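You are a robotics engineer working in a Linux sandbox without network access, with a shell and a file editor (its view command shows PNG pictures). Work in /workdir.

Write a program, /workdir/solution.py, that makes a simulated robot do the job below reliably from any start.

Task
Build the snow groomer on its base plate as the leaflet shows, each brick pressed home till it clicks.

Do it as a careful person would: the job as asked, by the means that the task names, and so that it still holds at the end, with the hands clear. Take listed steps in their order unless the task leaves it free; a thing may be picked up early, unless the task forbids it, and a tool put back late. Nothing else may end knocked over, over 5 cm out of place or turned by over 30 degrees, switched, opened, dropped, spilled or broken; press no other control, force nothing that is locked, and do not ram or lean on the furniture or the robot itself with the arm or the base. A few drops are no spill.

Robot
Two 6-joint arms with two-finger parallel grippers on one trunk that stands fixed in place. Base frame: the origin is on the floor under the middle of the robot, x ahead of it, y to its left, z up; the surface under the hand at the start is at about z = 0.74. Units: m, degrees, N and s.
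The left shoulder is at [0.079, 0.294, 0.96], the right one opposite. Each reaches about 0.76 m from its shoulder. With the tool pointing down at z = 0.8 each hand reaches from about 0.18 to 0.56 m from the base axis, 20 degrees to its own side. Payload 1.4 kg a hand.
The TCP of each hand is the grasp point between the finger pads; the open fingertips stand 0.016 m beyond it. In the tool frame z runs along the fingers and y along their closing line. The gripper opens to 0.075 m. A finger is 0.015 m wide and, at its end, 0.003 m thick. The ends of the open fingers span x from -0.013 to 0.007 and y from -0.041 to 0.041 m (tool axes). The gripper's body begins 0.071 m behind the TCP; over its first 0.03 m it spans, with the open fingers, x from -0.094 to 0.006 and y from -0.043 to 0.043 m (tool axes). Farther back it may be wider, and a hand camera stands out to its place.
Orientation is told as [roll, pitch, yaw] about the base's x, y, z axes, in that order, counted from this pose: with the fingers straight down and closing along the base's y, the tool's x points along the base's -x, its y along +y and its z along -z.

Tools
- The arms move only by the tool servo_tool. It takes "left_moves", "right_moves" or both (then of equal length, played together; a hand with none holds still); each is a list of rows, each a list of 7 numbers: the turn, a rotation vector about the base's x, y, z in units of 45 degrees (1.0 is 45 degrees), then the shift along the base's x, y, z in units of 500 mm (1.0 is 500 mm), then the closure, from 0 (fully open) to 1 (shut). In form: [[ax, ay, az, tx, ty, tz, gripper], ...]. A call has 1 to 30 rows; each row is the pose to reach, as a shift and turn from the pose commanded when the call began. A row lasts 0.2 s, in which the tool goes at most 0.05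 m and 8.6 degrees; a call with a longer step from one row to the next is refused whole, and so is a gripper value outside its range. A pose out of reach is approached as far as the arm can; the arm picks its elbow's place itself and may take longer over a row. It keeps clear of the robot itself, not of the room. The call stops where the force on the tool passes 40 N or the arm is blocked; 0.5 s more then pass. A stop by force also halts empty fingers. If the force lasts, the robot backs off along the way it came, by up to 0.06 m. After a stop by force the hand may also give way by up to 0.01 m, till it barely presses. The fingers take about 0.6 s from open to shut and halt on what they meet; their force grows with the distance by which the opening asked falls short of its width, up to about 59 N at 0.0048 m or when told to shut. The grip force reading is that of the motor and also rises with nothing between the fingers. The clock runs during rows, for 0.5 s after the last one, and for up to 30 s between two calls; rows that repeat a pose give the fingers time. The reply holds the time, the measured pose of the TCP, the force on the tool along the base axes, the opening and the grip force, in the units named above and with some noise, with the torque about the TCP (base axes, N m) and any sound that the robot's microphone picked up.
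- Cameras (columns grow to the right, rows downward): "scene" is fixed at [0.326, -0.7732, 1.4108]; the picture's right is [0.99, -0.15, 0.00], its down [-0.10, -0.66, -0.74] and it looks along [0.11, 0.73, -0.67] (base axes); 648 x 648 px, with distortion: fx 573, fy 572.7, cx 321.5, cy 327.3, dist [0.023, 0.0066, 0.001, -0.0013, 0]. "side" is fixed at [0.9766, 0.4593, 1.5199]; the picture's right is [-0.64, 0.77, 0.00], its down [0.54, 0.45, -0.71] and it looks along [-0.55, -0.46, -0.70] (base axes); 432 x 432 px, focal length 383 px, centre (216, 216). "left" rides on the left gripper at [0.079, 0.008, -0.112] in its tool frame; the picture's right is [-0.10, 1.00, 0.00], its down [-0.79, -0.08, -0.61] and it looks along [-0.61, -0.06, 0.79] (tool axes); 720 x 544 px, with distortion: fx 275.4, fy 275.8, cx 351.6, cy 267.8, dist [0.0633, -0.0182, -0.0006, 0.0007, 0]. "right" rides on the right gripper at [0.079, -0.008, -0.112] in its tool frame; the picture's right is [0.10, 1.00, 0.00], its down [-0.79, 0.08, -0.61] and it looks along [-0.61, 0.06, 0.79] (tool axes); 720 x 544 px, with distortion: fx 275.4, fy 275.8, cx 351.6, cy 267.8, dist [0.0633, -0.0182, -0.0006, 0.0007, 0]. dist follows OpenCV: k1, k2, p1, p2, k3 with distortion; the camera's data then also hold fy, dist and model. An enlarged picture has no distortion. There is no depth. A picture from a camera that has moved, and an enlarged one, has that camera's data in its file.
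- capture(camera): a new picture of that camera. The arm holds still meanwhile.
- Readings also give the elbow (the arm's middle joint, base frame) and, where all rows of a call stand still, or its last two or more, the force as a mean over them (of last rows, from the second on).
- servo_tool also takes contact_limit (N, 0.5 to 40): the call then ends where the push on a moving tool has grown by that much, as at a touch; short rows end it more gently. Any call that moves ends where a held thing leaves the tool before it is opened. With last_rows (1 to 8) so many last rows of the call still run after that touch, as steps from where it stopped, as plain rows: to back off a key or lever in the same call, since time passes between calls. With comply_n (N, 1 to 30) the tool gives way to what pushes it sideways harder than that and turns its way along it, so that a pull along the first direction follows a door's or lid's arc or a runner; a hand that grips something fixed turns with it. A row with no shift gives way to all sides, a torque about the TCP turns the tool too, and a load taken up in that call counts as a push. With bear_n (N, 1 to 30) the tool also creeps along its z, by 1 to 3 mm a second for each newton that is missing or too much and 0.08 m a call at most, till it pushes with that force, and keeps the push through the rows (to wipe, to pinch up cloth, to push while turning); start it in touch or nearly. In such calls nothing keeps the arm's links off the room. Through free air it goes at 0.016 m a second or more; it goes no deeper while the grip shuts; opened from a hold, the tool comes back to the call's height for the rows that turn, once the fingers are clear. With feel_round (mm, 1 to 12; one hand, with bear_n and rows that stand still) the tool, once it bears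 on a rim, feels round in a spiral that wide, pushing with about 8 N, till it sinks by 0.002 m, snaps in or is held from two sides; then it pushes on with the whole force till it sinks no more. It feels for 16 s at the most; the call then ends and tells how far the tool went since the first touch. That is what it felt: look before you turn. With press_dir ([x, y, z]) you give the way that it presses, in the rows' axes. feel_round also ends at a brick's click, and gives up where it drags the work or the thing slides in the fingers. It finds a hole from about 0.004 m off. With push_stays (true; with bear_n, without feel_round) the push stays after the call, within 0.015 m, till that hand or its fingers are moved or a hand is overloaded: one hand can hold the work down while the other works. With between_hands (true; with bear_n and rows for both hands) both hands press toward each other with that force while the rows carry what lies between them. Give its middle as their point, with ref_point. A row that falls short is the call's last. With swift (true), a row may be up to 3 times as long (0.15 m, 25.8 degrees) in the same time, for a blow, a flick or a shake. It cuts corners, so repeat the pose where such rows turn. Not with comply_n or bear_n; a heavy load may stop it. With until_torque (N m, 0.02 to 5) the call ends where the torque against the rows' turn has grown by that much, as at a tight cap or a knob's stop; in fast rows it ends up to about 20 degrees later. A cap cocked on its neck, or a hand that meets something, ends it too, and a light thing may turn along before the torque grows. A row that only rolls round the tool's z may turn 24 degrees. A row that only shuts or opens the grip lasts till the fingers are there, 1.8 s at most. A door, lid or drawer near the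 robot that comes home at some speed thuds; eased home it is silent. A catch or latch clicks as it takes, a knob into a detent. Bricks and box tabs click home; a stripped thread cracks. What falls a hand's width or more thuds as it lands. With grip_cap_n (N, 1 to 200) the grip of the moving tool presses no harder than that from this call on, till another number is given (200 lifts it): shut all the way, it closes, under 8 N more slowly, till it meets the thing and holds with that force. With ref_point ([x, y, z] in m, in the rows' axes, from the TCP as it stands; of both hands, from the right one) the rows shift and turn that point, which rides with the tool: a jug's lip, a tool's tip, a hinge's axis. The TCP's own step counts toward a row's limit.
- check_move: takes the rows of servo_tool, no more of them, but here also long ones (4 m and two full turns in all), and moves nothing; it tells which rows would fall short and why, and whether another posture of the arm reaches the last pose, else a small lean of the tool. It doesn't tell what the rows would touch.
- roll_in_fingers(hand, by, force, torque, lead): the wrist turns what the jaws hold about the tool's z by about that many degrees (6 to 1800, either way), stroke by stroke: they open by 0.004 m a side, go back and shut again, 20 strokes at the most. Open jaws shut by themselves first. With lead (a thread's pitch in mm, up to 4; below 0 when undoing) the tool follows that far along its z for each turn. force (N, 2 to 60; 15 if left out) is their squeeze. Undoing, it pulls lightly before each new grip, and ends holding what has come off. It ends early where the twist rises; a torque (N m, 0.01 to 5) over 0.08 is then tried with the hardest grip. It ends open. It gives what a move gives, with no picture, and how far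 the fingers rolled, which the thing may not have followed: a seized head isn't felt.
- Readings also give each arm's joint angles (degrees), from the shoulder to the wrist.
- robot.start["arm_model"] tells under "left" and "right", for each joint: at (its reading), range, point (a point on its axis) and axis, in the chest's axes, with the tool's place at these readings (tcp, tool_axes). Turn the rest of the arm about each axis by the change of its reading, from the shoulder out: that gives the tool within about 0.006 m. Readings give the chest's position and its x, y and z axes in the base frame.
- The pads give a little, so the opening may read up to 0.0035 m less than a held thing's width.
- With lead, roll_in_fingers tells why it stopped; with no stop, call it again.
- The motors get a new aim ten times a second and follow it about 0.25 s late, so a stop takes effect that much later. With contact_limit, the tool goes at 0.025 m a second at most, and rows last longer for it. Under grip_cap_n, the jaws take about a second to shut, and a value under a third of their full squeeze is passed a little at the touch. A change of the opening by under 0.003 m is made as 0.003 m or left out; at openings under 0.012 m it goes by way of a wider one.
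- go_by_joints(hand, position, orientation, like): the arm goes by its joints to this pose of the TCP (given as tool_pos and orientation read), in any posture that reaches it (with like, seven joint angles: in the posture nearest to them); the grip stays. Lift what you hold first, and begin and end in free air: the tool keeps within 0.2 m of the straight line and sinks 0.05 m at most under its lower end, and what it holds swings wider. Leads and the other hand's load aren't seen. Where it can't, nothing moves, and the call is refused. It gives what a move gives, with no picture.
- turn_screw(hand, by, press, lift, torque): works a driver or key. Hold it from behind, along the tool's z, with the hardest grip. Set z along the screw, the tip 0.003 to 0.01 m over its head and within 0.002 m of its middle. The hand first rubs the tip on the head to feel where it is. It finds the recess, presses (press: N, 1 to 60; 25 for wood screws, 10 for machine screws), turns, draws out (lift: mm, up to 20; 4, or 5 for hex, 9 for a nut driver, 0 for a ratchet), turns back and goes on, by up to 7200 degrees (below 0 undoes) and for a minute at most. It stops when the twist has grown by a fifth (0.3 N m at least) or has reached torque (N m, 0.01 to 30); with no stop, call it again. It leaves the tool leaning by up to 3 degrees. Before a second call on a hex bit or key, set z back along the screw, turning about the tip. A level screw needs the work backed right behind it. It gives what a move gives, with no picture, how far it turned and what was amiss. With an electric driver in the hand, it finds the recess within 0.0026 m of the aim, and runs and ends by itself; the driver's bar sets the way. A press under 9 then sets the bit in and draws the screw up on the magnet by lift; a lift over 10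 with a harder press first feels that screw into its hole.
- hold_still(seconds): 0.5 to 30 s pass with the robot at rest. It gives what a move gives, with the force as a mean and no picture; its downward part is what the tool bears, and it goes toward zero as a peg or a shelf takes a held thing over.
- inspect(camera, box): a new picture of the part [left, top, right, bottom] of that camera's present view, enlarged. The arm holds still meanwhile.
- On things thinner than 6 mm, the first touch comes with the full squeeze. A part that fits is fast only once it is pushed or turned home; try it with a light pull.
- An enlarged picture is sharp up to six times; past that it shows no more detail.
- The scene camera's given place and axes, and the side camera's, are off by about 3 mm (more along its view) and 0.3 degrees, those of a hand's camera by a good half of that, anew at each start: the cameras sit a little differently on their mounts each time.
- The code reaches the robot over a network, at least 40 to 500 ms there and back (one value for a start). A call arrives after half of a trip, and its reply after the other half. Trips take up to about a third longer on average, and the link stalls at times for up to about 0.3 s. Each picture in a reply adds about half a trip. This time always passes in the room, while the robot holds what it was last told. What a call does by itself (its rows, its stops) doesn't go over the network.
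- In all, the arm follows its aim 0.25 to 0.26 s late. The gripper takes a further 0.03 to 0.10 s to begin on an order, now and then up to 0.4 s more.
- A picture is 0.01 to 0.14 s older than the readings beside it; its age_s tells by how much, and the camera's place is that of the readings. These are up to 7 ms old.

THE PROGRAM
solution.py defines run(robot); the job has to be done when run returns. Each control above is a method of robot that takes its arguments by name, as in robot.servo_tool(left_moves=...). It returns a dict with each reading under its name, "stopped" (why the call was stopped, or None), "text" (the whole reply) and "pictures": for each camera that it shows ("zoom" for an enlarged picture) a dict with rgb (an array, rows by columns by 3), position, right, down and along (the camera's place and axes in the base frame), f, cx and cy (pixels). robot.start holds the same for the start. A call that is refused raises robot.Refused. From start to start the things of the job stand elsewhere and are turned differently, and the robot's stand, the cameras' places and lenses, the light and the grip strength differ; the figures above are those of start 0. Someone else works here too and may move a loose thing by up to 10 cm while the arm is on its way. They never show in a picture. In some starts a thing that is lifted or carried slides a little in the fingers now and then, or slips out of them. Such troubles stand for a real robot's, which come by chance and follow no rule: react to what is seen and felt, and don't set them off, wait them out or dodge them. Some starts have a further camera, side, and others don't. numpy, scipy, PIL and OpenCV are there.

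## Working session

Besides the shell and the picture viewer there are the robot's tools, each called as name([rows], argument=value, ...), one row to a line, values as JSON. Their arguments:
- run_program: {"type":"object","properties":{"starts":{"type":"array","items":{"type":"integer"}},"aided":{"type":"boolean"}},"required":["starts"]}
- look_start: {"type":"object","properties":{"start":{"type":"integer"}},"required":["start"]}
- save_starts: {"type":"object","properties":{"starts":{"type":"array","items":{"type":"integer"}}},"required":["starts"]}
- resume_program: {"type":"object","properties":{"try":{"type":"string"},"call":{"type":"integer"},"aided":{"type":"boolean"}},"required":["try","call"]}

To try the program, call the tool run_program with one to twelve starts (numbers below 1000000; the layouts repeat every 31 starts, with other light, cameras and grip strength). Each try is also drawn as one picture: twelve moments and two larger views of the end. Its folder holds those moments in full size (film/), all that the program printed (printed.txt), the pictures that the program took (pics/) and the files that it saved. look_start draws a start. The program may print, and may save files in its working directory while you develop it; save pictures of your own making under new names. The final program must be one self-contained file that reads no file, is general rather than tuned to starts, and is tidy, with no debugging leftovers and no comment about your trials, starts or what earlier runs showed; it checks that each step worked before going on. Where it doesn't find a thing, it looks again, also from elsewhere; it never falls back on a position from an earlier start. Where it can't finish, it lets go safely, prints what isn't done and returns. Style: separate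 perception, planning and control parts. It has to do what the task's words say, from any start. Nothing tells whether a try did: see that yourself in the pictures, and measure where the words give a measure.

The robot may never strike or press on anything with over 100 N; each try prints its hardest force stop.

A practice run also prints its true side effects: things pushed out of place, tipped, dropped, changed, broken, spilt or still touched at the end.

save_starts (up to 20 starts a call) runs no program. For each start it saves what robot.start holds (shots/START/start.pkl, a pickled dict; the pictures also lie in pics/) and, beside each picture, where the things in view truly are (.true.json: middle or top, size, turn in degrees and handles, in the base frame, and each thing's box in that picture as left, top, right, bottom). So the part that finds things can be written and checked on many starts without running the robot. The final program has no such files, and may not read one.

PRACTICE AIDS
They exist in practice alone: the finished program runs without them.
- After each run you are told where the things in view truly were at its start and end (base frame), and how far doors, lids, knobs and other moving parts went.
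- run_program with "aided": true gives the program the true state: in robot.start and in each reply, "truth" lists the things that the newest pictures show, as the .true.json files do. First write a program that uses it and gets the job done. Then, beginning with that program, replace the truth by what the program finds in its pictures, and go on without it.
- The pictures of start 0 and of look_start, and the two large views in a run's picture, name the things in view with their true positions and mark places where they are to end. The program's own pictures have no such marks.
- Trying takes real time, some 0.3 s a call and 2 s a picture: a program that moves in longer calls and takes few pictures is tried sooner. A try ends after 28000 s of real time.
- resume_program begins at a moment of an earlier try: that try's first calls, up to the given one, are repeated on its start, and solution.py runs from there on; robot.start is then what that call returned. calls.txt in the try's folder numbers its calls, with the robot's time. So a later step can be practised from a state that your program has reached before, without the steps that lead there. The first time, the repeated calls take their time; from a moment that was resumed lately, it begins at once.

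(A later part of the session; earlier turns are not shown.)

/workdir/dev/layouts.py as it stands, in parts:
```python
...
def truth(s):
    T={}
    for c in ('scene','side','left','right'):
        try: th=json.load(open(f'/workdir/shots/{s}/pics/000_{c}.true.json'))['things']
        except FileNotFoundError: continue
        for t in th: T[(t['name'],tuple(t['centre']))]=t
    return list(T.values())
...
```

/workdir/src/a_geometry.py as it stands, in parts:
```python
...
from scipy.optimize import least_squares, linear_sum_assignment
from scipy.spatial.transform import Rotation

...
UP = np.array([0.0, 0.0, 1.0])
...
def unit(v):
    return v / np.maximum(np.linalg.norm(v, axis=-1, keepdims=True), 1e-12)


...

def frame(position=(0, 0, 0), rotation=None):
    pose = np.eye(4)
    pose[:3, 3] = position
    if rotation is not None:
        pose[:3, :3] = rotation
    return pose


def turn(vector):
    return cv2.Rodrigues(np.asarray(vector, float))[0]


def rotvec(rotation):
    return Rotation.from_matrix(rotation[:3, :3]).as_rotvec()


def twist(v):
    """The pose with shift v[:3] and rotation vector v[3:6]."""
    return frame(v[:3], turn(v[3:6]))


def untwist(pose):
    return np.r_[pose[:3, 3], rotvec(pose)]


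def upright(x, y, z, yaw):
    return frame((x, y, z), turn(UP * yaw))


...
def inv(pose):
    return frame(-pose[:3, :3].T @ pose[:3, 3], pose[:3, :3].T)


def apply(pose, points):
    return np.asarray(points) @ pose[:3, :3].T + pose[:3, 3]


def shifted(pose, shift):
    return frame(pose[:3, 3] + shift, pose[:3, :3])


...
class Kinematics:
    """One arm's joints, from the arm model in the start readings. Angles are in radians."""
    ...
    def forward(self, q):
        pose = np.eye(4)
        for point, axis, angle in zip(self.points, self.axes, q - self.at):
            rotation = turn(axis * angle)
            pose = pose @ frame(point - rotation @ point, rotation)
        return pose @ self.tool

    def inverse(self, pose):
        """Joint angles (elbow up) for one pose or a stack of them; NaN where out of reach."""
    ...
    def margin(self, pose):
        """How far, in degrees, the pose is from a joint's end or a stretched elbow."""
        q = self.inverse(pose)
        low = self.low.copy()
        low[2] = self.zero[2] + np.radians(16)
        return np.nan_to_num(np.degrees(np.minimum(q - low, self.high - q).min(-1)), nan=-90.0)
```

```bash
cd /workdir; cat > src/b_bricks.py <<'E'


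# ======================================================================================
# The bricks, the leaflet and the hand
# ======================================================================================

PITCH, BRICK, THIN = 0.016, 0.0192, 0.0064
STUD_HEIGHT, STUD_RADIUS, STUD_BORE = 0.0042, 0.00463, 0.00287
PLAY = 0.0001       # a side stands this far inside its grid line
LIP = 0.004         # height of the low side of a slope


def hull_planes(points):
    return ConvexHull(points).equations


def line_samples(a, b, step):
    count = max(2, int(np.linalg.norm(b - a) / step))
    share = (np.arange(count)[:, None] + 0.5) / count
    return a + share * (b - a), np.tile(unit(b - a), (count, 1))


def ring_samples(centres, radius, count):
    a = 2 * np.pi * (np.arange(count) + 0.5) / count
    ring, along = np.c_[np.cos(a), np.sin(a), 0 * a], np.c_[-np.sin(a), np.cos(a), 0 * a]
    return (np.asarray(centres)[:, None] + radius * ring).reshape(-1, 3), np.tile(along, (len(centres), 1))


class Shape:
    """A kind of brick. Its origin is the middle of its underside; a slope falls toward +x."""

    def __init__(self, name, colour, nx, ny, height=BRICK, form="box"):
        self.name, self.colour, self.height, self.form = name, colour, height, form
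        self.half = np.array([nx, ny]) * PITCH / 2 - PLAY
        self.radius = self.half[0] if form == "round" else np.linalg.norm(self.half)
        self.period = 2 * np.pi if form == "slope" else np.pi / 2 if nx == ny else np.pi
        self.spins = form == "round" and nx == 1
        self.studs = np.array([[(i - (nx - 1) / 2) * PITCH, (j - (ny - 1) / 2) * PITCH, height]
                               for i in range(1 if form == "slope" else nx) for j in range(ny)])
        hx, hy = self.half
        if form == "round":
            self.corners = ring_samples([[0, 0, 0], [0, 0, height]], hx, 24)[0]
            body = [ring_samples([[0, 0, z]], hx, 16 * nx + 12) for z in (0, height)]
        else:
            section = [(-hx, 0), (hx, 0), (hx, height), (-hx, height)]
            if form == "slope":
                section[2:3] = [(hx, LIP), (0, height)]
            ends = np.array([[[x, y, z] for x, z in section] for y in (-hy, hy)])
            self.corners = ends.reshape(-1, 3)
            edges = list(zip(*ends)) + [(end[i - 1], end[i]) for end in ends for i in range(len(end))]
            body = [line_samples(a, b, 0.002) for a, b in edges]
        self.planes = hull_planes(self.corners)
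        tops = self.studs + UP * STUD_HEIGHT
        rings = [ring_samples(tops, STUD_RADIUS, 12), ring_samples(tops, STUD_BORE, 12),
                 ring_samples(self.studs, STUD_RADIUS, 12)]
        self.points = np.vstack([p for p, _ in body + rings])
        self.tangents = np.vstack([t for _, t in body + rings])
        self.on_body = np.arange(len(self.points)) < sum(len(p) for p, _ in body)
        self.outline = np.vstack([self.corners, ring_samples(tops, STUD_RADIUS, 8)[0]])

    def __repr__(self):
        return self.name


BASE_PLATE = Shape("base plate", "blue", 12, 8, THIN)
GREY_2X4 = Shape("grey 2x4 brick", "grey", 2, 4)
BLACK_2X4 = Shape("black 2x4 brick", "black", 2, 4)
WHITE_2X4 = Shape("white 2x4 brick", "white", 2, 4)
RED_2X6 = Shape("red 2x6 brick", "red", 2, 6)
RED_PLATE = Shape("red 2x4 plate", "red", 2, 4, THIN)
YELLOW_1X2 = Shape("yellow 1x2 brick", "yellow", 1, 2)
YELLOW_SLOPE = Shape("yellow 2x4 slope", "yellow", 2, 4, form="slope")
RED_SLOPE = Shape("red 2x4 slope", "red", 2, 4, form="slope")
BLACK_SLOPE = Shape("black 2x2 slope", "black", 2, 2, form="slope")
GREY_ROUND = Shape("grey round brick", "grey", 1, 1, form="round")
ORANGE_ROUND = Shape("orange round brick", "orange", 2, 2, form="round")


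@dataclass(eq=False)
class Seat:
    """Where the leaflet puts a brick: its middle in studs from the plate's corner stud."""
    step: int
    shape: Shape
    u: float
    v: float
    level: float
    turned: float = 0

    @property
    def pose(self):
        return upright((self.u - 5.5) * PITCH, (self.v - 3.5) * PITCH, THIN + self.level * BRICK,
                       np.radians(self.turned))


LEAFLET = [
    Seat(2, GREY_2X4, 0.5, 3.5, 0), Seat(2, YELLOW_SLOPE, 10.5, 3.5, 0),
    Seat(3, BLACK_SLOPE, 7.5, 1.5, 0), Seat(3, BLACK_SLOPE, 7.5, 5.5, 0),
    Seat(4, BLACK_2X4, 4.5, 1.5, 0, 90), Seat(4, BLACK_2X4, 4.5, 5.5, 0, 90),
    Seat(5, RED_2X6, 5.5, 3.5, 1), Seat(5, YELLOW_1X2, 7, 1.5, 1), Seat(5, YELLOW_1X2, 7, 5.5, 1),
    Seat(6, RED_2X6, 3.5, 3.5, 1),
    Seat(7, WHITE_2X4, 5.5, 3.5, 2),
    Seat(8, RED_PLATE, 5.5, 3.5, 3), Seat(8, RED_SLOPE, 3.5, 3.5, 2, 180),
    Seat(9, GREY_ROUND, 4, 2, 3), Seat(9, ORANGE_ROUND, 5.5, 3.5, 3 + THIN / BRICK),
]

OPEN = 0.075
TIP = 0.016         # the fingertips' place along the tool's z
# Sections of a finger, from its tip up: z, least x, greatest x, thickness (tool frame).
FINGER = np.array([[TIP, -0.0055, 0.007, 0.0025], [-0.012, -0.030, 0.007, 0.0067],
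                   [-0.033, -0.052, 0.008, 0.016], [-0.060, -0.097, 0.009, 0.028]])


def finger_blocks(opening, grown=0.0):
    """Corner points of the convex pieces of both fingers."""
    return [np.array([[x, side * (opening / 2 + y), z + grown] for z, x0, x1, thick in FINGER[i:i + 2]
                      for x in (x0 - grown, x1 + grown) for y in (-grown / 2, thick + grown)])
            for side in (-1, 1) for i in range(len(FINGER) - 1)]
E
sed -i 's/^from scipy.spatial.transform import Rotation/from scipy.spatial import ConvexHull\nfrom scipy.spatial.transform import Rotation/' src/a_geometry.py
cat > src/c_vision.py <<'E'


# ======================================================================================
# Perception: fitting known shapes to pictures
# ======================================================================================

def camera_pose(picture):
    left, _, right = np.linalg.svd(np.c_[picture["right"], picture["down"], picture["along"]])
    return frame(picture["position"], left @ right)


class View:
    """An undistorted picture. `pose` is the camera's place in the frame that things are given in."""

    def __init__(self, picture):
        self.rgb = np.asarray(picture["rgb"], np.uint8)
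        self.f = np.array([picture["f"], picture.get("fy", picture["f"])], float)
        self.c = np.array([picture["cx"], picture["cy"]], float)
        self.size = np.array(self.rgb.shape[1::-1])
        self.valid = np.ones(self.rgb.shape[:2], np.uint8)
        if np.any(picture.get("dist", 0)):
            matrix = np.array([[self.f[0], 0, self.c[0]], [0, self.f[1], self.c[1]], [0, 0, 1]])
            maps = cv2.initUndistortRectifyMap(matrix, np.array(picture["dist"], float), None, matrix,
                                               tuple(self.size), cv2.CV_32FC1)
            self.rgb = cv2.remap(self.rgb, *maps, cv2.INTER_CUBIC, borderMode=cv2.BORDER_REPLICATE)
            self.valid = cv2.remap(self.valid, *maps, cv2.INTER_NEAREST)
        self.pose = self.told = camera_pose(picture)
        self.log = cv2.GaussianBlur(np.log(self.rgb.astype(np.float32) + 12), (0, 0), 0.8)
        self.blockers = []      # convex things that ride with the camera, as planes in its frame
        self._fields = {}

    @property
    def eye(self):
        return self.pose[:3, 3]

    def pixels(self, local):
        return local[..., :2] / np.maximum(local[..., 2:], 1e-3) * self.f + self.c

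    def project(self, points):
        return self.pixels(apply(inv(self.pose), points))

    def onto_level(self, pixels, z):
        rays = np.concatenate([(pixels - self.c) / self.f, np.ones_like(pixels[..., :1])], -1) @ self.pose[:3, :3].T
        return self.eye + rays * (z - self.eye[2]) / np.minimum(rays[..., 2:], -1e-6)

    def inside(self, pixels, border=3):
        return ((pixels >= border) & (pixels < self.size - 1 - border)).all(-1)

    def at(self, image, pixels):
        column, row = np.moveaxis(np.clip(pixels + 0.5, 0, self.size - 1).astype(int), -1, 0)
        return image[row, column]

    def scale(self, point):
        """Pixels to a metre at that point."""
        return self.f[0] / max(apply(inv(self.pose), point)[2], 0.03)

    def edge_field(self, blur):
        """Edge directions as doubled-angle vectors of length up to 1, whatever the contrast."""
        blur = max(0.5, round(2 * blur) / 2)
        if blur not in self._fields:
            gx, gy = cv2.Sobel(self.log, -1, 1, 0) / 8, cv2.Sobel(self.log, -1, 0, 1) / 8
            power = (gx * gx + gy * gy).sum(2)
            weight = 1 / (power + 0.015 ** 2 + 3 * np.median(power))
            doubled = np.dstack([(gx * gx - gy * gy).sum(2) * weight, 2 * (gx * gy).sum(2) * weight])
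            doubled = cv2.GaussianBlur(doubled, (0, 0), blur) * max(1, blur / 1.5) ** 0.7
            doubled[[0, -1]] = doubled[:, [0, -1]] = 0
            self._fields[blur] = doubled
        return self._fields[blur]


def behind_planes(planes, points, eye):
    """Which points a convex body hides from the eye."""
    height = points @ planes[:, :3].T + planes[:, 3] + 0.00005
    rate = (eye - points) @ planes[:, :3].T
    rate[abs(rate) < 1e-9] = 1e-9
    reach = -height / rate
    enter = np.where(rate < 0, reach, 0).max(1).clip(0)
    return enter < np.where(rate > 0, reach, 1).min(1).clip(None, 1)


def behind_studs(studs, points, eye):
    """Which points the studs on one top face hide from the eye."""
    hidden = np.zeros(len(points), bool)
    ray = eye - points
    rise = np.where(abs(ray[:, 2]) < 1e-9, 1e-9, ray[:, 2])
    ends = np.sort((studs[0, 2] + np.array([0, STUD_HEIGHT - 0.0001]) - points[:, 2:]) / rise[:, None]).clip(0, 1)
    low = np.flatnonzero(ends[:, 1] > ends[:, 0])
    flat, offset = ray[low, None, :2], studs[None, :, :2] - points[low, None, :2]
    share = ((offset * flat).sum(2) / ((flat * flat).sum(2) + 1e-12)).clip(ends[low, :1], ends[low, 1:])
    hidden[low] = (((offset - share[..., None] * flat) ** 2).sum(2) < (STUD_RADIUS - 0.0002) ** 2).any(1)
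    return hidden


def hidden_by(view, points, others):
    """Which points lie behind the other things, given as (shape, pose), or behind the hand."""
    hidden = np.zeros(len(points), bool)
    for shape, pose in others:
        local, eye = apply(inv(pose), points), apply(inv(pose), view.eye)
        hidden |= behind_planes(shape.planes, local, eye) | behind_studs(shape.studs, local, eye)
    local = apply(inv(view.pose), points)
    for planes in view.blockers:
        hidden |= behind_planes(planes, local, np.zeros(3))
    return hidden


class Edges:
    """The edge points of a rigid group of shapes that show in a view when it stands near `pose`."""

    def __init__(self, view, parts, pose, others=(), border=3):
        points, tangents, on_body, owner = [], [], [], []
        for index, (shape, place) in enumerate(parts):
            p, t, b = shape.points, shape.tangents, shape.on_body
            if shape.form == "round":
                eye = apply(inv(pose @ place), view.eye)
                side = unit(np.cross(UP, eye)) * shape.radius * 1.01
                for foot in (side, -side):
                    more, along = line_samples(foot, foot + UP * shape.height, 0.0015)
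                    p, t, b = np.r_[p, more], np.r_[t, along], np.r_[b, np.ones(len(more), bool)]
            points.append(apply(place, p))
            tangents.append(t @ place[:3, :3].T)
            on_body.append(b)
            owner.append(np.full(len(p), index))
        points, tangents, on_body, owner = map(np.concatenate, (points, tangents, on_body, owner))
        world = apply(pose, points)
        seen = view.inside(view.project(world), border)
        seen[seen] = ~hidden_by(view, world[seen], [(s, pose @ p) for s, p in parts] + list(others))
        self.view = view
        self.points, self.tangents, self.on_body, self.owner = points[seen], tangents[seen], on_body[seen], owner[seen]

    def __len__(self):
        return len(self.points)

    def _project(self, poses, pick=slice(None)):
        """Pixels and unit normals of the points, and the points in the camera's frame."""
        to_camera = inv(self.view.pose) @ poses
        rotation = np.swapaxes(to_camera[..., :3, :3], -1, -2)
        local = self.points[pick] @ rotation + to_camera[..., None, :3, 3]
        along = self.tangents[pick] @ rotation
        along = unit(along[..., :2] * local[..., 2:] - local[..., :2] * along[..., 2:])
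        return self.view.pixels(local), along[..., ::-1] * [-1, 1], local

    def agreement(self, poses, blur=1.0, pick=slice(None)):
        """For each point, how well the picture's edge direction agrees with it (-1 to 1)."""
        pixels, normal, _ = self._project(poses, pick)
        doubled = self.view.at(self.view.edge_field(blur), pixels)
        nx, ny = normal[..., 0], normal[..., 1]
        return doubled[..., 0] * (nx * nx - ny * ny) + doubled[..., 1] * 2 * nx * ny

    def score(self, poses, blur=1.0, most=None):
        """Mean agreement for one pose or a stack; outlines and studs count alike."""
        poses = np.asarray(poses)
        if poses.ndim == 3 and len(poses) > 1000:
            return np.concatenate([self.score(poses[i:i + 1000], blur, most) for i in range(0, len(poses), 1000)])
        total = np.zeros(poses.shape[:-2])
        for group in (np.flatnonzero(self.on_body), np.flatnonzero(~self.on_body)):
            if most and len(group) > most // 2:
                group = np.random.default_rng(0).choice(group, most // 2, replace=False)
            if len(group):
                total = total + self.agreement(poses, blur, group).sum(-1) / max(len(group), 12) / 2
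        return total

    def equations(self, pose, reach):
        """Offsets to the strongest edges within `reach` pixels, and their slopes by a twist of the pose."""
        pixels, normal, local = self._project(pose)
        steps = np.arange(-reach - 1, reach + 1.01, 0.5)
        probe = (pixels[:, None] + normal[:, None] * steps[:, None]).astype(np.float32)
        profile = cv2.remap(self.view.log, probe[..., 0], probe[..., 1], cv2.INTER_CUBIC,
                            borderMode=cv2.BORDER_REPLICATE)
        slope = np.linalg.norm(profile[:, 2:] - profile[:, :-2], axis=2)
        middle = slope[:, 1:-1]
        peaks = (middle >= slope[:, :-2]) & (middle > slope[:, 2:])
        merit = peaks * np.sqrt(middle) * np.exp(-0.5 * (steps[2:-2] / reach) ** 2)
        best, rows = merit.argmax(1), np.arange(len(self))
        a, b, c = slope[rows, best], slope[rows, best + 1], slope[rows, best + 2]
        offset = steps[2:-2][best] + (0.25 * (a - c) / np.minimum(a - 2 * b + c, -1e-9)).clip(-0.25, 0.25)
        weight = peaks[rows, best] * b * b / (b * b + 0.04 ** 2)
        flat = normal * self.view.f / local[:, 2:]
        by_shift = np.c_[flat, -(flat * local[:, :2]).sum(1) / local[:, 2]] @ (inv(self.view.pose) @ pose)[:3, :3]
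        return np.c_[by_shift, np.cross(self.points, by_shift)], offset, weight


def refine(views, parts, pose, leeway, others=(), reaches=(4, 3, 2, 1.5, 1.5), prior=None):
    """Moves the pose till the edges fit; `leeway` holds six standard deviations in its own axes."""
    prior, stiffness = pose if prior is None else prior, np.diag(1 / np.square(leeway))
    edges = [e for e in (Edges(view, parts, pose, others) for view in views) if len(e) > 5]
    for reach in reaches if edges else ():
        slopes, offset, weight = map(np.concatenate, zip(*(e.equations(pose, reach) for e in edges)))
        pull, step = stiffness @ untwist(inv(pose) @ prior), np.zeros(6)
        for width in (reach, reach / 2, reach / 3):
            weighted = slopes.T * (weight / (1 + ((offset - slopes @ step) / width) ** 2) ** 2)
            step = np.linalg.solve(weighted @ slopes + stiffness, weighted @ offset + pull)
        pose = pose @ twist(step)
    return pose


def match(view, parts, pose, others=()):
    edges = Edges(view, parts, pose, others)
    return float(edges.score(pose)) if len(edges) else 0.0


def pose_grid(pose, spans, steps):
    """All poses within the spans (three shifts, three turns, own axes) round a pose."""
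    axes = [np.arange(-int(span / step + 0.5), int(span / step + 0.5) + 1) * step if span else [0.0]
            for span, step in zip(spans, steps)]
    offsets = np.stack(np.meshgrid(*axes, indexing="ij"), -1).reshape(-1, 6)
    moves = np.tile(np.eye(4), (len(offsets), 1, 1))
    moves[:, :3, :3], moves[:, :3, 3] = Rotation.from_rotvec(offsets[:, 3:]).as_matrix(), offsets[:, :3]
    return pose @ moves


def search(view, parts, pose, spans, leeway, others=(), step=0.0015, tries=4):
    """The best-fitting pose within the spans round a guess, and its score."""
    edges = Edges(view, parts, pose, others)
    if len(edges) < 10:
        return pose, 0.0
    extent = max(np.sqrt(edges.points.var(0).sum()) * 1.2, 0.008)
    grid = pose_grid(pose, spans, [step] * 3 + [step / extent] * 3)
    blur = 0.55 * step * view.scale(pose[:3, 3])
    scores = edges.score(grid, blur, most=300)
    found = []
    for _ in range(tries):
        best = grid[scores.argmax()]
        reach = max(2.5, 1.5 * blur)
        fitted = refine([view], parts, best, leeway, others, (reach, reach, 0.7 * reach, 2, 1.5))
        found.append((fitted, match(view, parts, fitted, others)))
        apart = np.linalg.norm(grid[:, :3, 3] - best[:3, 3], axis=1) + extent * np.linalg.norm(
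            grid[:, :3, :3] - best[:3, :3], axis=(1, 2)) / np.sqrt(2)
        scores[apart < 2.5 * step] = -np.inf
        if not np.isfinite(scores.max()):
            break
    return max(found, key=lambda f: f[1])


def alone(shape):
    return [(shape, np.eye(4))]


FREE = np.array([0.01, 0.01, 0.01, 0.1, 0.1, 0.1])
ON_TABLE = np.array([0.01, 0.01, 0.002, 0.005, 0.005, 0.2])
E
cat > dev/tools.py <<'E'
# dev-only helpers, appended to experiments
import pickle
NAMES={'light blue base plate':BASE_PLATE,'yellow two-by-four sloped brick':YELLOW_SLOPE,'grey two-by-four brick':GREY_2X4,'black two-by-two sloped brick':BLACK_SLOPE,'black two-by-four brick':BLACK_2X4,'red two-by-six brick':RED_2X6,'yellow one-by-two brick':YELLOW_1X2,'white two-by-four brick':WHITE_2X4,'red two-by-four sloped brick':RED_SLOPE,'red two-by-four building plate':RED_PLATE,'orange round brick':ORANGE_ROUND,'grey round brick':GREY_ROUND}
def true_pose(t):
    s=NAMES[t['name']]
    yaw=np.radians(t['yaw'])+(0 if s.form=='slope' or s is BASE_PLATE else np.pi/2)
    return s,upright(*t['centre'][:2],t['foot_top_z'][0],yaw)
def overlay(view,items,others=(),k=2,crop=None):
    im=cv2.resize(view.rgb[:,:,::-1],None,fx=k,fy=k,interpolation=cv2.INTER_CUBIC)
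    im=(255*(im/255.)**.7).astype(np.uint8);allp=[]
    for i,(parts,pose) in enumerate(items):
        oth=list(others)+[(s,p2@p) for j,(pp,p2) in enumerate(items) if j!=i for s,p in pp]
        e=Edges(view,parts,pose,oth)
        u=(view.project(apply(pose,e.points))+.5)*k-.5;allp.append(u)
        for x in u: cv2.circle(im,tuple(np.round(x*8).astype(int)),6,[(0,255,0),(255,0,255),(0,255,255)][i%3],-1,cv2.LINE_AA,3)
    if crop is not None and len(allp[-1]):
        c=allp[-1].mean(0).astype(int);im=cv2.getRectSubPix(im,crop,(float(c[0]),float(c[1])))
    return im
def fmt(T): return np.r_[T[:3,3]*1e3,np.degrees(rotvec(T))].round(2).tolist()
E
cat > dev/load.py <<'E'
import glob as _g
for _f in sorted(_g.glob('/workdir/src/*.py'))+['/workdir/dev/tools.py']:
    exec(compile(open(_f).read(),_f,'exec'))
np.set_printoptions(suppress=True,linewidth=200)
E
cat > exp/t1.py <<'E'
exec(open('dev/load.py').read())
import time,sys;sys.path.insert(0,'dev');import layouts
D=pickle.load(open('exp/fit0.pkl','rb'))
W=upright(.432,-.115,.74,np.radians(111))
for C,Wn,p,r in D[:4]:
    v=View(p);t=time.time()
    P,s=search(v,alone(BASE_PLATE),W,[.02,.02,0,0,0,.08],FREE,step=.002)
    print(s,fmt(inv(Wn)@P),time.time()-t)
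# brick dims from the scene/hand zooms of run 008
log=pickle.load(open('runs/008_start0/log.pkl','rb'))
Z=[l[2]['pictures']['zoom'] for l in log if l[0]=='inspect']
T=[true_pose(t) for t in layouts.truth(0)]
ims=[]
for k in (11,8,4):
    v=View(Z[k])
    for s,P in T:
        if s is BASE_PLATE or not v.inside(v.project(P[:3,3]),30): continue
        t=time.time()
        R=[search(v,alone(s),P@upright(0,0,0,a),[.02,.02,0,0,0,.1],FREE if k!=4 else ON_TABLE,step=.002) for a in ([0,np.pi] if s.form=='slope' else [0])]
        Q,sc=max(R,key=lambda x:x[1]);print(k,s,[round(x[1],2) for x in R],fmt(inv(P)@Q),round(time.time()-t,2))
        if k!=4 or s.form!='box': ims.append(overlay(v,[(alone(s),Q)],k=2 if k!=4 else 4,crop=(560,400)))
while len(ims)%3: ims.append(ims[0]*0)
cv2.imwrite('view/a.png',np.vstack([np.hstack(ims[i:i+3]) for i in range(0,len(ims),3)]))
E
python3 exp/t1.py
```

```text
0.8147644674823528 [0.0, -0.01, -6.37, -0.02, -0.0, 0.01] 0.3806581497192383
0.7931358415616163 [-0.0, -0.02, -6.37, -0.02, -0.0, 0.0] 0.3327162265777588
0.44756762588644183 [16.08, 1.51, -5.71, -0.9, 0.59, -0.92] 0.26639509201049805
0.8103328948960654 [0.0, 0.01, -6.34, -0.04, 0.01, -0.0] 0.3155534267425537
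11 yellow 2x4 slope [0.87, 0.68] [-1.46, -4.12, -2.91, -2.83, 2.11, -1.67] 0.17
11 red 2x4 slope [0.88, 0.63] [3.58, 4.83, -2.8, 2.86, -0.87, -1.58] 0.11
8 red 2x6 brick [0.82] [-6.83, 4.1, -1.95, -0.11, 1.94, -0.84] 0.15
4 yellow 2x4 slope [0.72, 0.58] [-2.06, -4.51, -1.18, -0.0, -0.03, -0.67] 0.17
4 grey 2x4 brick [0.11] [7.55, -21.1, -0.01, -0.0, -0.01, 0.19] 0.06
4 black 2x2 slope [0.63, 0.47] [3.79, 3.53, -0.66, -0.05, -0.01, -1.19] 0.08
4 black 2x2 slope [0.71, 0.47] [0.62, -4.52, -0.75, -0.03, -0.02, -1.72] 0.08
4 black 2x4 brick [0.7] [0.98, -4.97, -2.16, 0.11, 0.0, 0.3] 0.06
4 black 2x4 brick [0.55] [-3.2, -5.05, -0.55, -0.02, 0.04, -0.24] 0.06
4 red 2x6 brick [0.17] [19.25, -4.26, -0.14, -0.01, -0.02, 0.16] 0.09
4 yellow 1x2 brick [0.56] [6.51, 1.61, 0.01, -0.02, -0.02, 1.21] 0.03
4 yellow 1x2 brick [0.57] [3.8, -2.47, -0.15, 0.01, 0.03, -1.81] 0.03
4 white 2x4 brick [0.44] [-6.13, -11.03, 0.28, 0.03, 0.04, 0.72] 0.06
4 orange round brick [0.57] [4.55, 3.05, -0.09, -0.02, -0.01, 0.25] 0.04
4 grey round brick [0.17] [-7.03, -0.82, 0.05, 0.0, -0.0, -8.76] 0.02
```

View /workdir/view/a.png

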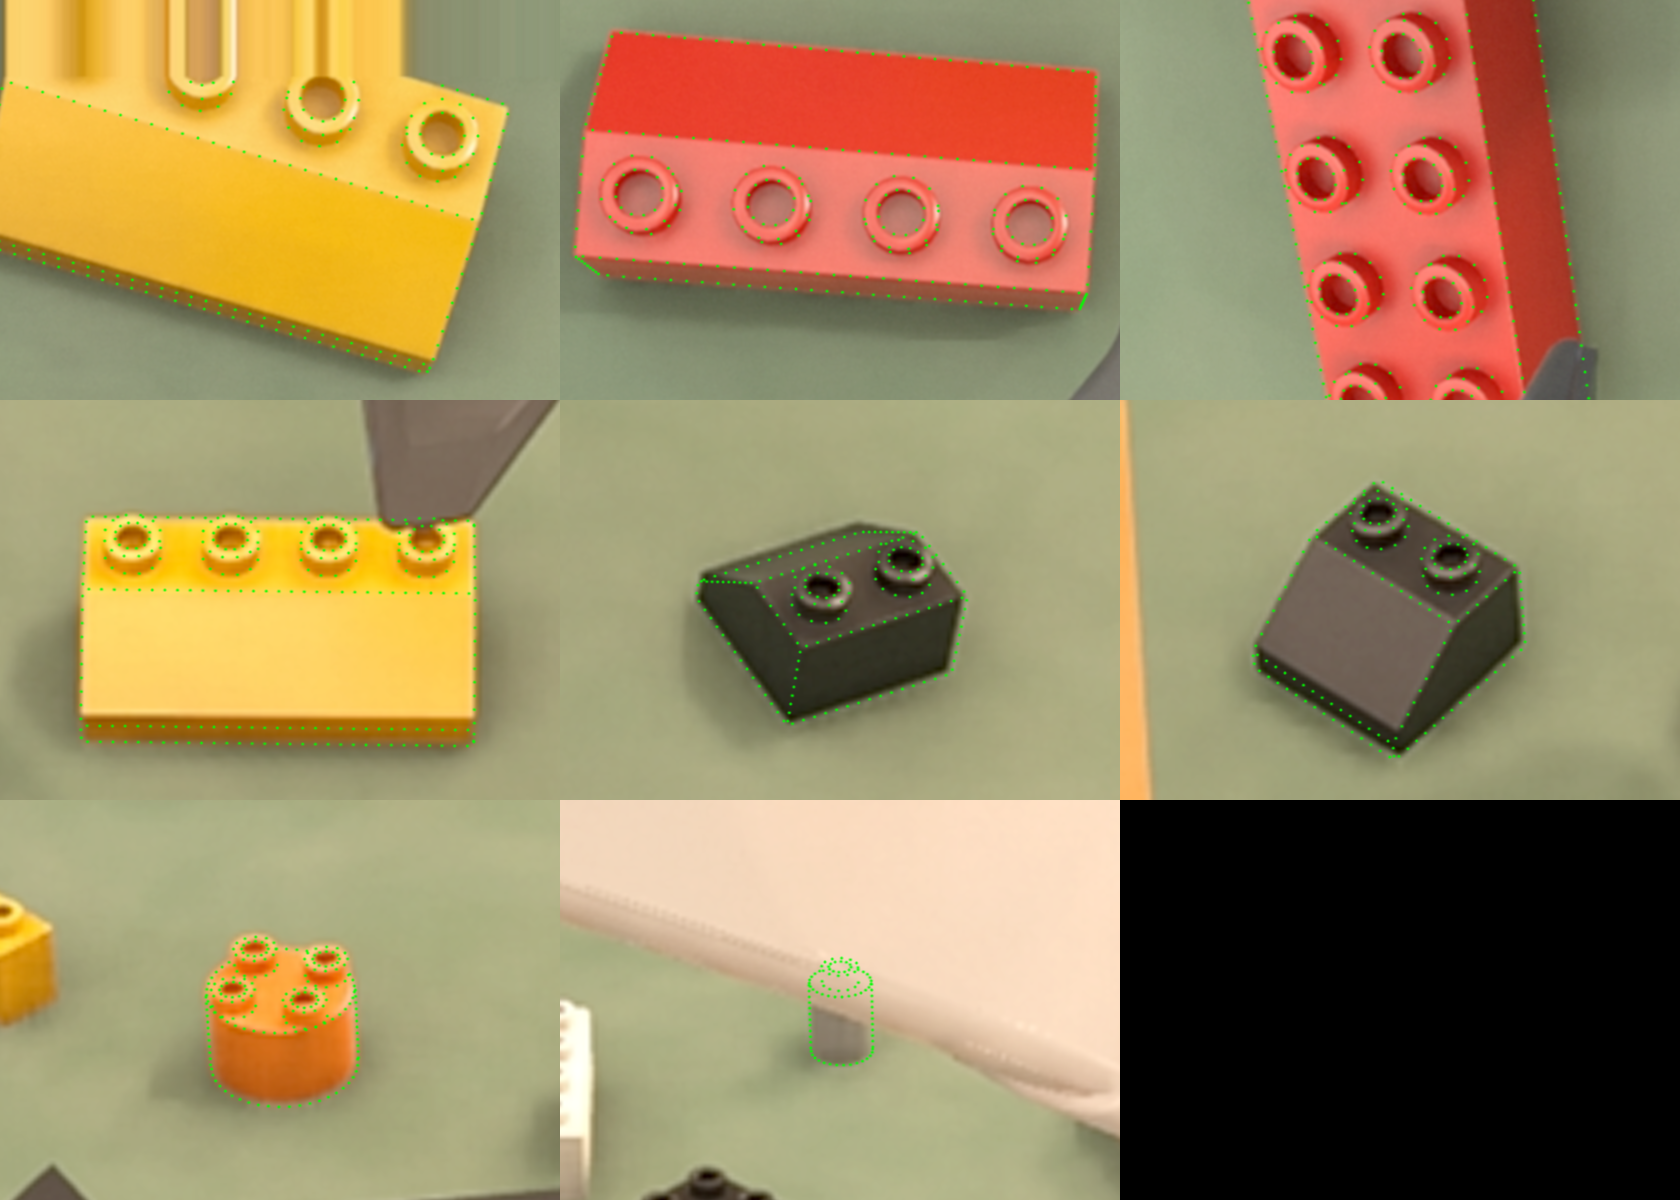

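```bash
cd /workdir; sed -i 's/^LIP = 0.004 /LIP = 0.0064/' src/b_bricks.py
cat > src/e_calib.py <<'E'


# ======================================================================================
# Perception: where the hands truly are
# ======================================================================================

class ArmErrors:
    """How a hand and its camera differ from the motor readings: joint offsets, sag and camera mount."""

    SPREAD = np.r_[np.radians([1.5, 2, 2.5, 3.5, 2.5, 2.5]), np.radians([1.5, 1.5, 1.5]), [0.002] * 3, [0.003] * 3]

    def __init__(self, kinematics, mount):
        self.kinematics, self.mount = kinematics, mount
        self.values = np.zeros(len(self.SPREAD))

    def correction(self, q, values=None):
        """Takes the read tool pose at these joint angles to the true one."""
        values = self.values if values is None else values
        upper, fore, hand = np.sin(np.cumsum((q - self.kinematics.zero)[1:4]))
        sag = np.r_[0, values[6:9] * [upper + 0.6 * fore - 1.2, fore - 0.9, hand], 0, 0]
        return self.kinematics.forward(q + values[:6] + sag) @ inv(self.kinematics.forward(q))

    def true_mount(self, values=None):
        return self.mount @ twist((self.values if values is None else values)[9:])


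@dataclass
class Sighting:
    """The base plate's pose in a hand camera's frame, with the arm's readings at that moment."""
    errors: ArmErrors
    q: np.ndarray
    read: np.ndarray
    plate: np.ndarray


def calibrate(sightings, plate, plate_spread, tips=()):
    """Fits the arms' errors so that all sightings show one level plate; returns the plate's pose."""
    arms = list({id(s.errors): s.errors for s in sightings}.values())
    size = len(ArmErrors.SPREAD)

    def plate_pose(x):
        return shifted(plate, x[:3]) @ upright(0, 0, 0, x[3])

    def misfit(x):
        values = {id(arm): x[4 + i * size:4 + (i + 1) * size] for i, arm in enumerate(arms)}
        terms = [x[:4] / plate_spread] + [v / ArmErrors.SPREAD for v in values.values()]
        for s in sightings:
            v = values[id(s.errors)]
            tool = s.errors.correction(s.q, v) @ s.read
            seen = tool @ s.errors.true_mount(v) @ s.plate
            shift = 0.0005 + 0.003 * np.linalg.norm(s.plate[:3, 3])
            terms.append(untwist(inv(plate_pose(x)) @ seen) / np.r_[[shift] * 3, [0.003] * 3])
            terms.append((tool - s.read)[:3, 3] / 0.015)
        for errors, seen in tips:
            terms.append((apply(errors.true_mount(values[id(errors)]), seen) - [0, 0, TIP]) / 0.0003)
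        return np.concatenate(terms)

    start = np.concatenate([np.zeros(4)] + [arm.values for arm in arms])
    x = least_squares(misfit, start, x_scale=0.003, loss="soft_l1", f_scale=2.0, max_nfev=25).x
    for i, arm in enumerate(arms):
        arm.values = x[4 + i * size:4 + (i + 1) * size]
    return plate_pose(x)
E
cat > src/h_arm.py <<'E'


# ======================================================================================
# Control: moving and looking with one arm
# ======================================================================================

class Link:
    """Passes calls to the robot and keeps its newest readings."""

    def __init__(self, robot):
        self.robot, self.readings = robot, dict(robot.start)

    def call(self, name, **arguments):
        reply = getattr(self.robot, name)(**arguments)
        self.readings.update(reply)
        return reply

    def picture(self, camera, box=None):
        if box is None:
            return self.call("capture", camera=camera)["pictures"][camera]
        return self.call("inspect", camera=camera, box=[int(round(b)) for b in box])["pictures"]["zoom"]


def zoom_box(view, points, least, most_zoom=5.5):
    """A box of the view's proportions round these points, no smaller than `least` pixels across."""
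    pixels = view.project(points).clip(0, view.size)
    low, high = pixels.min(0), pixels.max(0)
    share = np.clip(max(((high - low) / view.size).max(), least / view.size[0]), 1 / most_zoom, 1)
    half = view.size * share / 2
    middle = np.clip((low + high) / 2, half, view.size - half)
    return np.r_[middle - half, middle + half]


class Arm:
    """One arm. Poses given to it and told by it are true ones, as far as its errors are known."""

    ROW_SHIFT, ROW_TURN = 0.04, np.radians(7.5)

    def __init__(self, link, name):
        self.link, self.name = link, name
        start = link.readings
        self.kinematics = Kinematics(start["arm_model"][name], np.array(start["chest position"]))
        self.lens = View(start["pictures"][name])
        self.errors = ArmErrors(self.kinematics, inv(self.read) @ self.lens.told)
        self.closure = 0.0

    def __repr__(self):
        return self.name + " hand"

    def reading(self, what):
        return self.link.readings[f"{self.name}_{what}"]

    @property
    def read(self):
        rotation = Rotation.from_euler("xyz", self.reading("orientation"), degrees=True).as_matrix()
        return frame(self.reading("tool_pos"), rotation @ TOOL_DOWN)

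    @property
    def q(self):
        return np.radians(self.reading("joint angles"))[self.kinematics.used]

    @property
    def opening(self):
        return float(self.reading("opening"))

    @property
    def force(self):
        return np.array(self.reading("contact_force"))

    @property
    def pose(self):
        return self.errors.correction(self.q) @ self.read

    def as_read(self, pose):
        """What the readings will tell when the hand truly has this pose."""
        q = self.q
        for _ in range(3):
            read = inv(self.errors.correction(q)) @ pose
            solved = self.kinematics.inverse(read)
            q = q if np.isnan(solved).any() else solved
        return read

    def play(self, reads, **options):
        """Sends a list of read poses as the rows of one call."""
        now = self.read
        rows = [[*(np.degrees(rotvec(p[:3, :3] @ now[:3, :3].T)) / 45), *((p - now)[:3, 3] / 0.5), self.closure]
                for p in reads]
        return self.link.call("servo_tool", **{self.name + "_moves": np.array(rows).tolist()}, **options)

    def line(self, start, goal, row_shift=ROW_SHIFT):
        distance, angle = gap(start, goal)
        count = int(np.ceil(max(distance / row_shift, angle / self.ROW_TURN, 1e-9)))
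        shift, rotation = (goal - start)[:3, 3], rotvec(goal[:3, :3] @ start[:3, :3].T)
        return [frame(start[:3, 3] + shift * k / count, turn(rotation * k / count) @ start[:3, :3])
                for k in range(1, count + 1)]

    def move(self, goal, row_shift=ROW_SHIFT, **options):
        """Goes straight to a pose near by."""
        return self.play(self.line(self.read, self.as_read(goal), row_shift), **options)

    def settle(self, goal, within=0.0008, tries=3):
        for _ in range(tries):
            distance, angle = gap(self.pose, goal)
            if distance < within and angle < np.radians(0.5):
                break
            self.move(goal)

    def grip(self, opening, **options):
        self.closure = float(np.clip(1 - opening / OPEN, 0, 1))
        return self.play([self.read], **options)

    def look(self, points=None, least=0):
        """A picture from the hand's camera, enlarged round the points if any are given."""
        self.lens.pose = self.pose @ self.errors.true_mount()
        view = View(self.link.picture(self.name, None if points is None else zoom_box(self.lens, points, least)))
        view.q, view.read = self.q, view.told @ inv(self.errors.mount)
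        view.tool = self.errors.correction(view.q) @ view.read
        view.pose = view.tool @ self.errors.true_mount()
        to_camera = inv(self.errors.true_mount())
        view.blockers = [hull_planes(apply(to_camera, block)) for block in finger_blocks(self.opening, 0.001)]
        return view
E
cat >> dev/tools.py <<'E'
LOG=[]
_call=Link.call
def _logged(self,name,**a):
    r=_call(self,name,**a)
    extra=[x for x in r['text'].split('\n') if not x.startswith(('left_','right_','chest','time_s','right joints','left joints','taken')) and 'has an f, cx' not in x]
    if extra or r['stopped']: print('   [%d %s]'%(len(LOG)+1,name),r['stopped'],extra)
    LOG.append((name,a,{k:v for k,v in r.items()}))
    return r
Link.call=_logged
def save_log(): pickle.dump(LOG,open('log.pkl','wb'))
def tool_pose(p,yaw,pitch=0,roll=0): return frame(p,Rotation.from_euler('xyz',[roll,pitch,yaw],degrees=True).as_matrix()@TOOL_DOWN)
def truths(link):
    t=link.readings['truth'];t=t['things'] if isinstance(t,dict) else t
    return [true_pose(x) for x in t]
E
cat > exp/common.py <<'E'
class X:
    def __init__(s,robot,h='right'):
        s.link=Link(robot);s.arms={n:Arm(s.link,n) for n in('left','right')};s.a=s.arms[h]
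        s.T=truths(s.link);s.plate=[p for k,p in s.T if k is BASE_PLATE][0];s.parts=alone(BASE_PLATE);s.k=0
    def fit_plate(s,v,span,others=()):
        P,sc=search(v,s.parts,s.plate,[span,span,0,0,0,span*3],FREE,others,step=.002)
        R=[(P,sc)]
        if span>.006:
            for d in[(1,0),(-1,0),(0,1),(0,-1),(1,1),(-1,-1),(1,-1),(-1,1)]:
                Q=P@upright(d[0]*PITCH,d[1]*PITCH,0,0);Q=refine([v],s.parts,Q,FREE,others);R.append((Q,match(v,s.parts,Q,others)))
        return max(R,key=lambda x:x[1])
    def calib(s):
        a=s.a;c=s.plate[:3,3];S=[]
        for off,yaw,p,r in[((0,0,.13),20,0,0),((.03,0,.09),20,-20,0),((0,0,.08),-60,0,0),((0,0,.08),20,0,10),((0,0,.08),100,0,0)]:
            a.move(tool_pose(c+off,yaw,p,r));v=a.look(apply(s.plate,BASE_PLATE.corners)[:],300)
            P,sc=s.fit_plate(v,.02);S.append(Sighting(a.errors,v.q,v.read,inv(v.pose)@P));print('cal',round(sc,2),fmt(inv(s.plate)@P))
            Q=calibrate(S,s.plate,[.0005,.0005,.0003,.008])
        s.plate=Q;print(np.degrees(a.errors.values[:9]).round(2),(a.errors.values[9:]*1e3).round(1))
    def pick(s,shape,P,grasp,opening,force=200):
        """grasp = tool pose in brick frame"""
        a=s.a;a.closure=1-opening/OPEN
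        a.move(shifted(a.pose,[0,0,max(0,.86-a.pose[2,3])]));a.move(shifted(P@grasp,[0,0,.09]));a.move(shifted(P@grasp,[0,0,.035]))
        v=a.look(apply(P,shape.outline*1.6),160)
        Q,sc=search(v,alone(shape),P,[.01,.01,0,0,0,.1],ON_TABLE);print('pick',shape,round(sc,2),fmt(inv(P)@Q),'free',fmt(inv(Q)@refine([v],alone(shape),Q,FREE)))
        s.save(overlay(v,[(alone(shape),Q)],k=1))
        G=Q@grasp;a.settle(shifted(G,[0,0,.035]));a.move(G,.012);a.settle(G);print(' at',fmt(inv(G)@a.pose),a.force)
        a.grip(0,grip_cap_n=force);print(' opening',a.opening,a.reading('grasp_force'),fmt(inv(G)@a.pose),a.force)
        s.held=inv(a.pose)@Q;s.shape=shape
        a.move(shifted(G,[0,0,.05]),.02);s.inhand()
    def inhand(s,v=None):
        a=s.a;v=v or a.look(apply(a.pose@s.held,s.shape.outline*1.3),140)
        Q,sc=search(v,alone(s.shape),v.tool@s.held,[.003,.003,.003,.04,.04,0],FREE*[1,1,1,.3,.3,.3],step=.0015)
        H=inv(v.tool)@Q;print(' inhand',round(sc,2),fmt(inv(s.held)@H));s.held=H;s.save(overlay(v,[(alone(s.shape),Q)],k=1))
    def save(s,im): cv2.imwrite('dbg%02d.png'%s.k,im);s.k+=1
    def measure(s,seat,tag='',save=False):
        a=s.a;v=a.look(apply(a.pose,np.array([[.07,.06,.02],[.07,-.06,.02],[-.03,0,.02]])),330)
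        B=refine([v],alone(s.shape),v.tool@s.held,FREE*.2)
        P,sc=s.fit_plate(v,.003,[(s.shape,B)]);moved=fmt(inv(s.plate)@P);s.plate=P
        E=inv(P@seat)@B
        print('  m',tag,'brick-seat',fmt(E),'sc %.2f %.2f'%(sc,match(v,alone(s.shape),B)),'plate',moved,'slip',fmt(inv(v.tool@s.held)@B),'F',a.force)
        s.held=inv(v.tool)@B
        if save:s.save(overlay(v,[(s.parts,P),(alone(s.shape),B)],k=1))
        return E
    def over(s,seat,h,off=np.eye(4)): return s.plate@seat@upright(0,0,h,0)@off@inv(s.held)
    def align(s,seat,h=.008,off=np.eye(4),n=4):
        a=s.a;a.move(shifted(a.pose,[0,0,max(0,.87-a.pose[2,3])]));a.move(s.over(seat,.06));a.move(s.over(seat,.02));s.measure(seat,'hover')
        for i in range(n):
            a.move(s.over(seat,h,off));E=inv(upright(0,0,h,0)@off)@s.measure(seat,'align',i==0)
            if np.linalg.norm(E[:2,3])<.0005:break
def grasp_of(z,yaw=0,pitch=0,x=0,y=0):
    """fingertip centre at (x,y,z) of the brick"""
    G=tool_pose((x,y,z),yaw,pitch);return G@frame((0,0,-TIP))
E
cat > dev/build.sh <<'E'
#!/bin/bash
# usage: build.sh [extra files...]   (src + extras -> solution.py)
cd /workdir; cat src/*.py "$@" > solution.py; python3 -m py_compile solution.py
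E
chmod +x dev/build.sh
cat > exp/e1.py <<'E'
def run(robot):
    x=X(robot);a=x.a
    x.arms['left'].move(tool_pose([.25,.45,.98],0))
    x.calib()
    P=[p for k,p in x.T if k is BLACK_2X4 and p[1,3]<0][0]
    g=min([grasp_of(.007,y,-25) for y in(0,180)],key=lambda g:-a.kinematics.margin(P@g))
    x.pick(BLACK_2X4,P,g,.055)
    seat=max([LEAFLET[4].pose@upright(0,0,0,t) for t in(0,np.pi)],key=lambda s:a.kinematics.margin(x.plate@s@g))
    print(a.kinematics.margin(x.plate@seat@g))
    x.align(seat)
    for i in range(9):
        r=a.play([shifted(a.read,[0,0,-.002])]*2);x.measure(seat,'down%d'%i)
        if abs(a.force[2])>30:break
    a.grip(.045);a.move(shifted(a.pose,[0,0,.04]))
    v=a.look(apply(x.plate,BASE_PLATE.corners));x.save(v.rgb[:,:,::-1])
    save_log()
E
dev/build.sh dev/tools.py exp/common.py exp/e1.py
```

```text
(no output)
```

run_program(starts=[3], aided=true)

```text
start 3: the program ran to its end; ended at 57 s after 57 calls; force stops 2, the hardest at 45 N; side effects: none; picture: runs/009_start3/film.png
truly, at the start (base frame, m): light blue base plate middle [0.432, -0.115, 0.745], turned 111.0 degrees; yellow two-by-four sloped brick middle [0.612, -0.445, 0.752], turned -164.0 degrees; grey two-by-four brick middle [0.34, 0.2, 0.752], turned -97.0 degrees; black two-by-two sloped brick middle [0.42, -0.413, 0.752], turned 24.0 degrees; black two-by-two sloped brick middle [0.378, -0.336, 0.752], turned 153.0 degrees; black two-by-four brick middle [0.581, -0.1, 0.752], turned -30.0 degrees; black two-by-four brick middle [0.57, 0.118, 0.752], turned 30.0 degrees; red two-by-six brick middle [0.623, 0.234, 0.752], turned -84.0 degrees; yellow one-by-two brick middle [0.39, 0.063, 0.752], turned -9.0 degrees; yellow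 one-by-two brick middle [0.353, 0.129, 0.752], turned 162.0 degrees; red two-by-six brick middle [0.63, -0.328, 0.752], turned -32.0 degrees; white two-by-four brick middle [0.328, 0.306, 0.752], turned -121.0 degrees; red two-by-four sloped brick middle [0.385, -0.495, 0.752], turned 133.0 degrees; red two-by-four building plate middle [0.497, -0.573, 0.745], turned -70.0 degrees; orange round brick middle [0.397, 0.265, 0.752], turned 77.0 degrees; grey round brick middle [0.292, -0.086, 0.752], turned 132.0 degrees
truly, at the end (base frame, m): light blue base plate middle [0.432, -0.115, 0.745], turned 111.0 degrees; yellow two-by-four sloped brick middle [0.612, -0.445, 0.752], turned -164.0 degrees; grey two-by-four brick middle [0.34, 0.2, 0.752], turned -97.0 degrees; black two-by-two sloped brick middle [0.42, -0.413, 0.752], turned 24.0 degrees; black two-by-two sloped brick middle [0.378, -0.336, 0.752], turned 153.0 degrees; black two-by-four brick middle [0.558, -0.086, 0.752], turned -33.0 degrees; black two-by-four brick middle [0.57, 0.118, 0.752], turned 30.0 degrees; red two-by-six brick middle [0.623, 0.234, 0.752], turned -84.0 degrees; yellow one-by-two brick middle [0.39, 0.063, 0.752], turned -9.0 degrees; yellow one-by-two brick middle [0.353, 0.129, 0.752], turned 162.0 degrees; red two-by-six brick middle [0.63, -0.328, 0.752], turned -32.0 degrees; white two-by-four brick middle [0.328, 0.306, 0.752], turned -121.0 degrees; red two-by-four sloped brick middle [0.385, -0.495, 0.752], turned 133.0 degrees; red two-by-four building plate middle [0.497, -0.573, 0.745], turned -70.0 degrees; orange round brick middle [0.397, 0.265, 0.752], turned 77.0 degrees; grey round brick middle [0.292, -0.086, 0.752], turned 132.0 degrees
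at [-0.29, -0.03, 9.25, 0.4, 0.21, -0.52] sc 0.81 0.06 plate [0.08, 0.15, -0.3, 0.07, -0.01, 0.01] slip [-0.69, 0.08, -0.01, 0.17, 0.28, -0.37] F [-1.4 -0.6 -0.4]
   [37 servo_tool] None ['stops so far: 2, the hardest at 45 N']
  m down0 brick-seat [-1.14, -0.06, 9.81, 0.04, -0.28, -0.9] sc 0.82 0.05 plate [-0.03, 0.24, -0.45, 0.05, 0.0, 0.0] slip [-0.88, -0.09, 0.61, -0.36, -0.51, -0.37] F [-0.8 -0.8  1.1]
   [39 servo_tool] None ['stops so far: 2, the hardest at 45 N']
  m down1 brick-seat [-1.48, -0.21, 7.68, 0.51, -0.05, -1.19] sc 0.81 0.01 plate [-0.53, -0.05, 0.12, 0.02, 0.01, -0.05] slip [0.52, -0.11, -0.2, 0.48, 0.1, -0.3] F [ 0.3 -0.1  1.5]
   [41 servo_tool] None ['stops so far: 2, the hardest at 45 N']
  m down2 brick-seat [-0.82, 0.06, 5.13, 0.52, 0.3, -0.61] sc 0.81 -0.01 plate [0.29, 0.02, 0.07, -0.03, 0.0, 0.04] slip [0.31, 0.24, -0.45, -0.03, 0.57, 0.58] F [0.1 0.7 1.9]
   [43 servo_tool] None ['stops so far: 2, the hardest at 45 N']
  m down3 brick-seat [-0.52, -0.01, 2.49, 0.91, 0.43, -0.25] sc 0.81 0.03 plate [0.37, 0.04, -0.27, 0.01, 0.0, 0.02] slip [0.18, -0.11, -0.14, 0.4, 0.14, 0.35] F [-0.6 -1.2  1.1]
   [45 servo_tool] None ['stops so far: 2, the hardest at 45 N']
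  m down4 brick-seat [-1.69, -0.07, 1.34, 1.04, 0.77, -0.7] sc 0.81 0.02 plate [-0.41, 0.02, 0.45, 0.0, 0.02, -0.03] slip [-0.65, -0.05, 0.34, 0.13, 0.3, -0.46] F [-0.4 -0.8  0.7]
   [47 servo_tool] None ['stops so far: 2, the hardest at 45 N']
  m down5 brick-seat [-0.88, -0.1, -1.0, 1.29, 0.85, -0.78] sc 0.80 0.03 plate [0.19, 0.06, 0.11, -0.0, -0.01, 0.04] slip [0.52, -0.07, -0.32, 0.25, 0.13, -0.08] F [ 0.2 -0.8  1.9]
   [49 servo_tool] None ['stops so far: 2, the hardest at 45 N']
  m down6 brick-seat [-1.87, 0.1, -2.54, 1.68, 1.82, -1.04] sc 0.79 0.00 plate [0.25, -0.08, 0.17, 0.0, -0.01, -0.01] slip [-1.3, 0.13, 0.48, 0.38, 0.99, -0.27] F [-0.4 -0.9  1. ]
   [51 servo_tool] None ['stops so far: 2, the hardest at 45 N']
  m down7 brick-seat [-1.3, 0.39, -5.16, 2.25, 1.52, -0.76] sc 0.78 0.08 plate [-0.4, -0.09, -0.03, -0.0, 0.01, -0.02] slip [1.0, 0.31, -0.32, 0.57, -0.37, 0.3] F [-1.7 -0.6  2.4]
   [53 servo_tool] None ['stops so far: 2, the hardest at 45 N']
  m down8 brick-seat [-2.35, 0.48, -6.96, 2.51, 2.25, -1.31] sc 0.77 0.06 plate [0.28, 0.19, 0.19, -0.01, 0.01, 0.03] slip [-0.82, 0.09, 0.36, 0.27, 0.73, -0.57] F [ 1.1 -0.7  0. ]
   [55 servo_tool] None ['stops so far: 2, the hardest at 45 N']
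   [56 servo_tool] None ['stops so far: 2, the hardest at 45 N']
```

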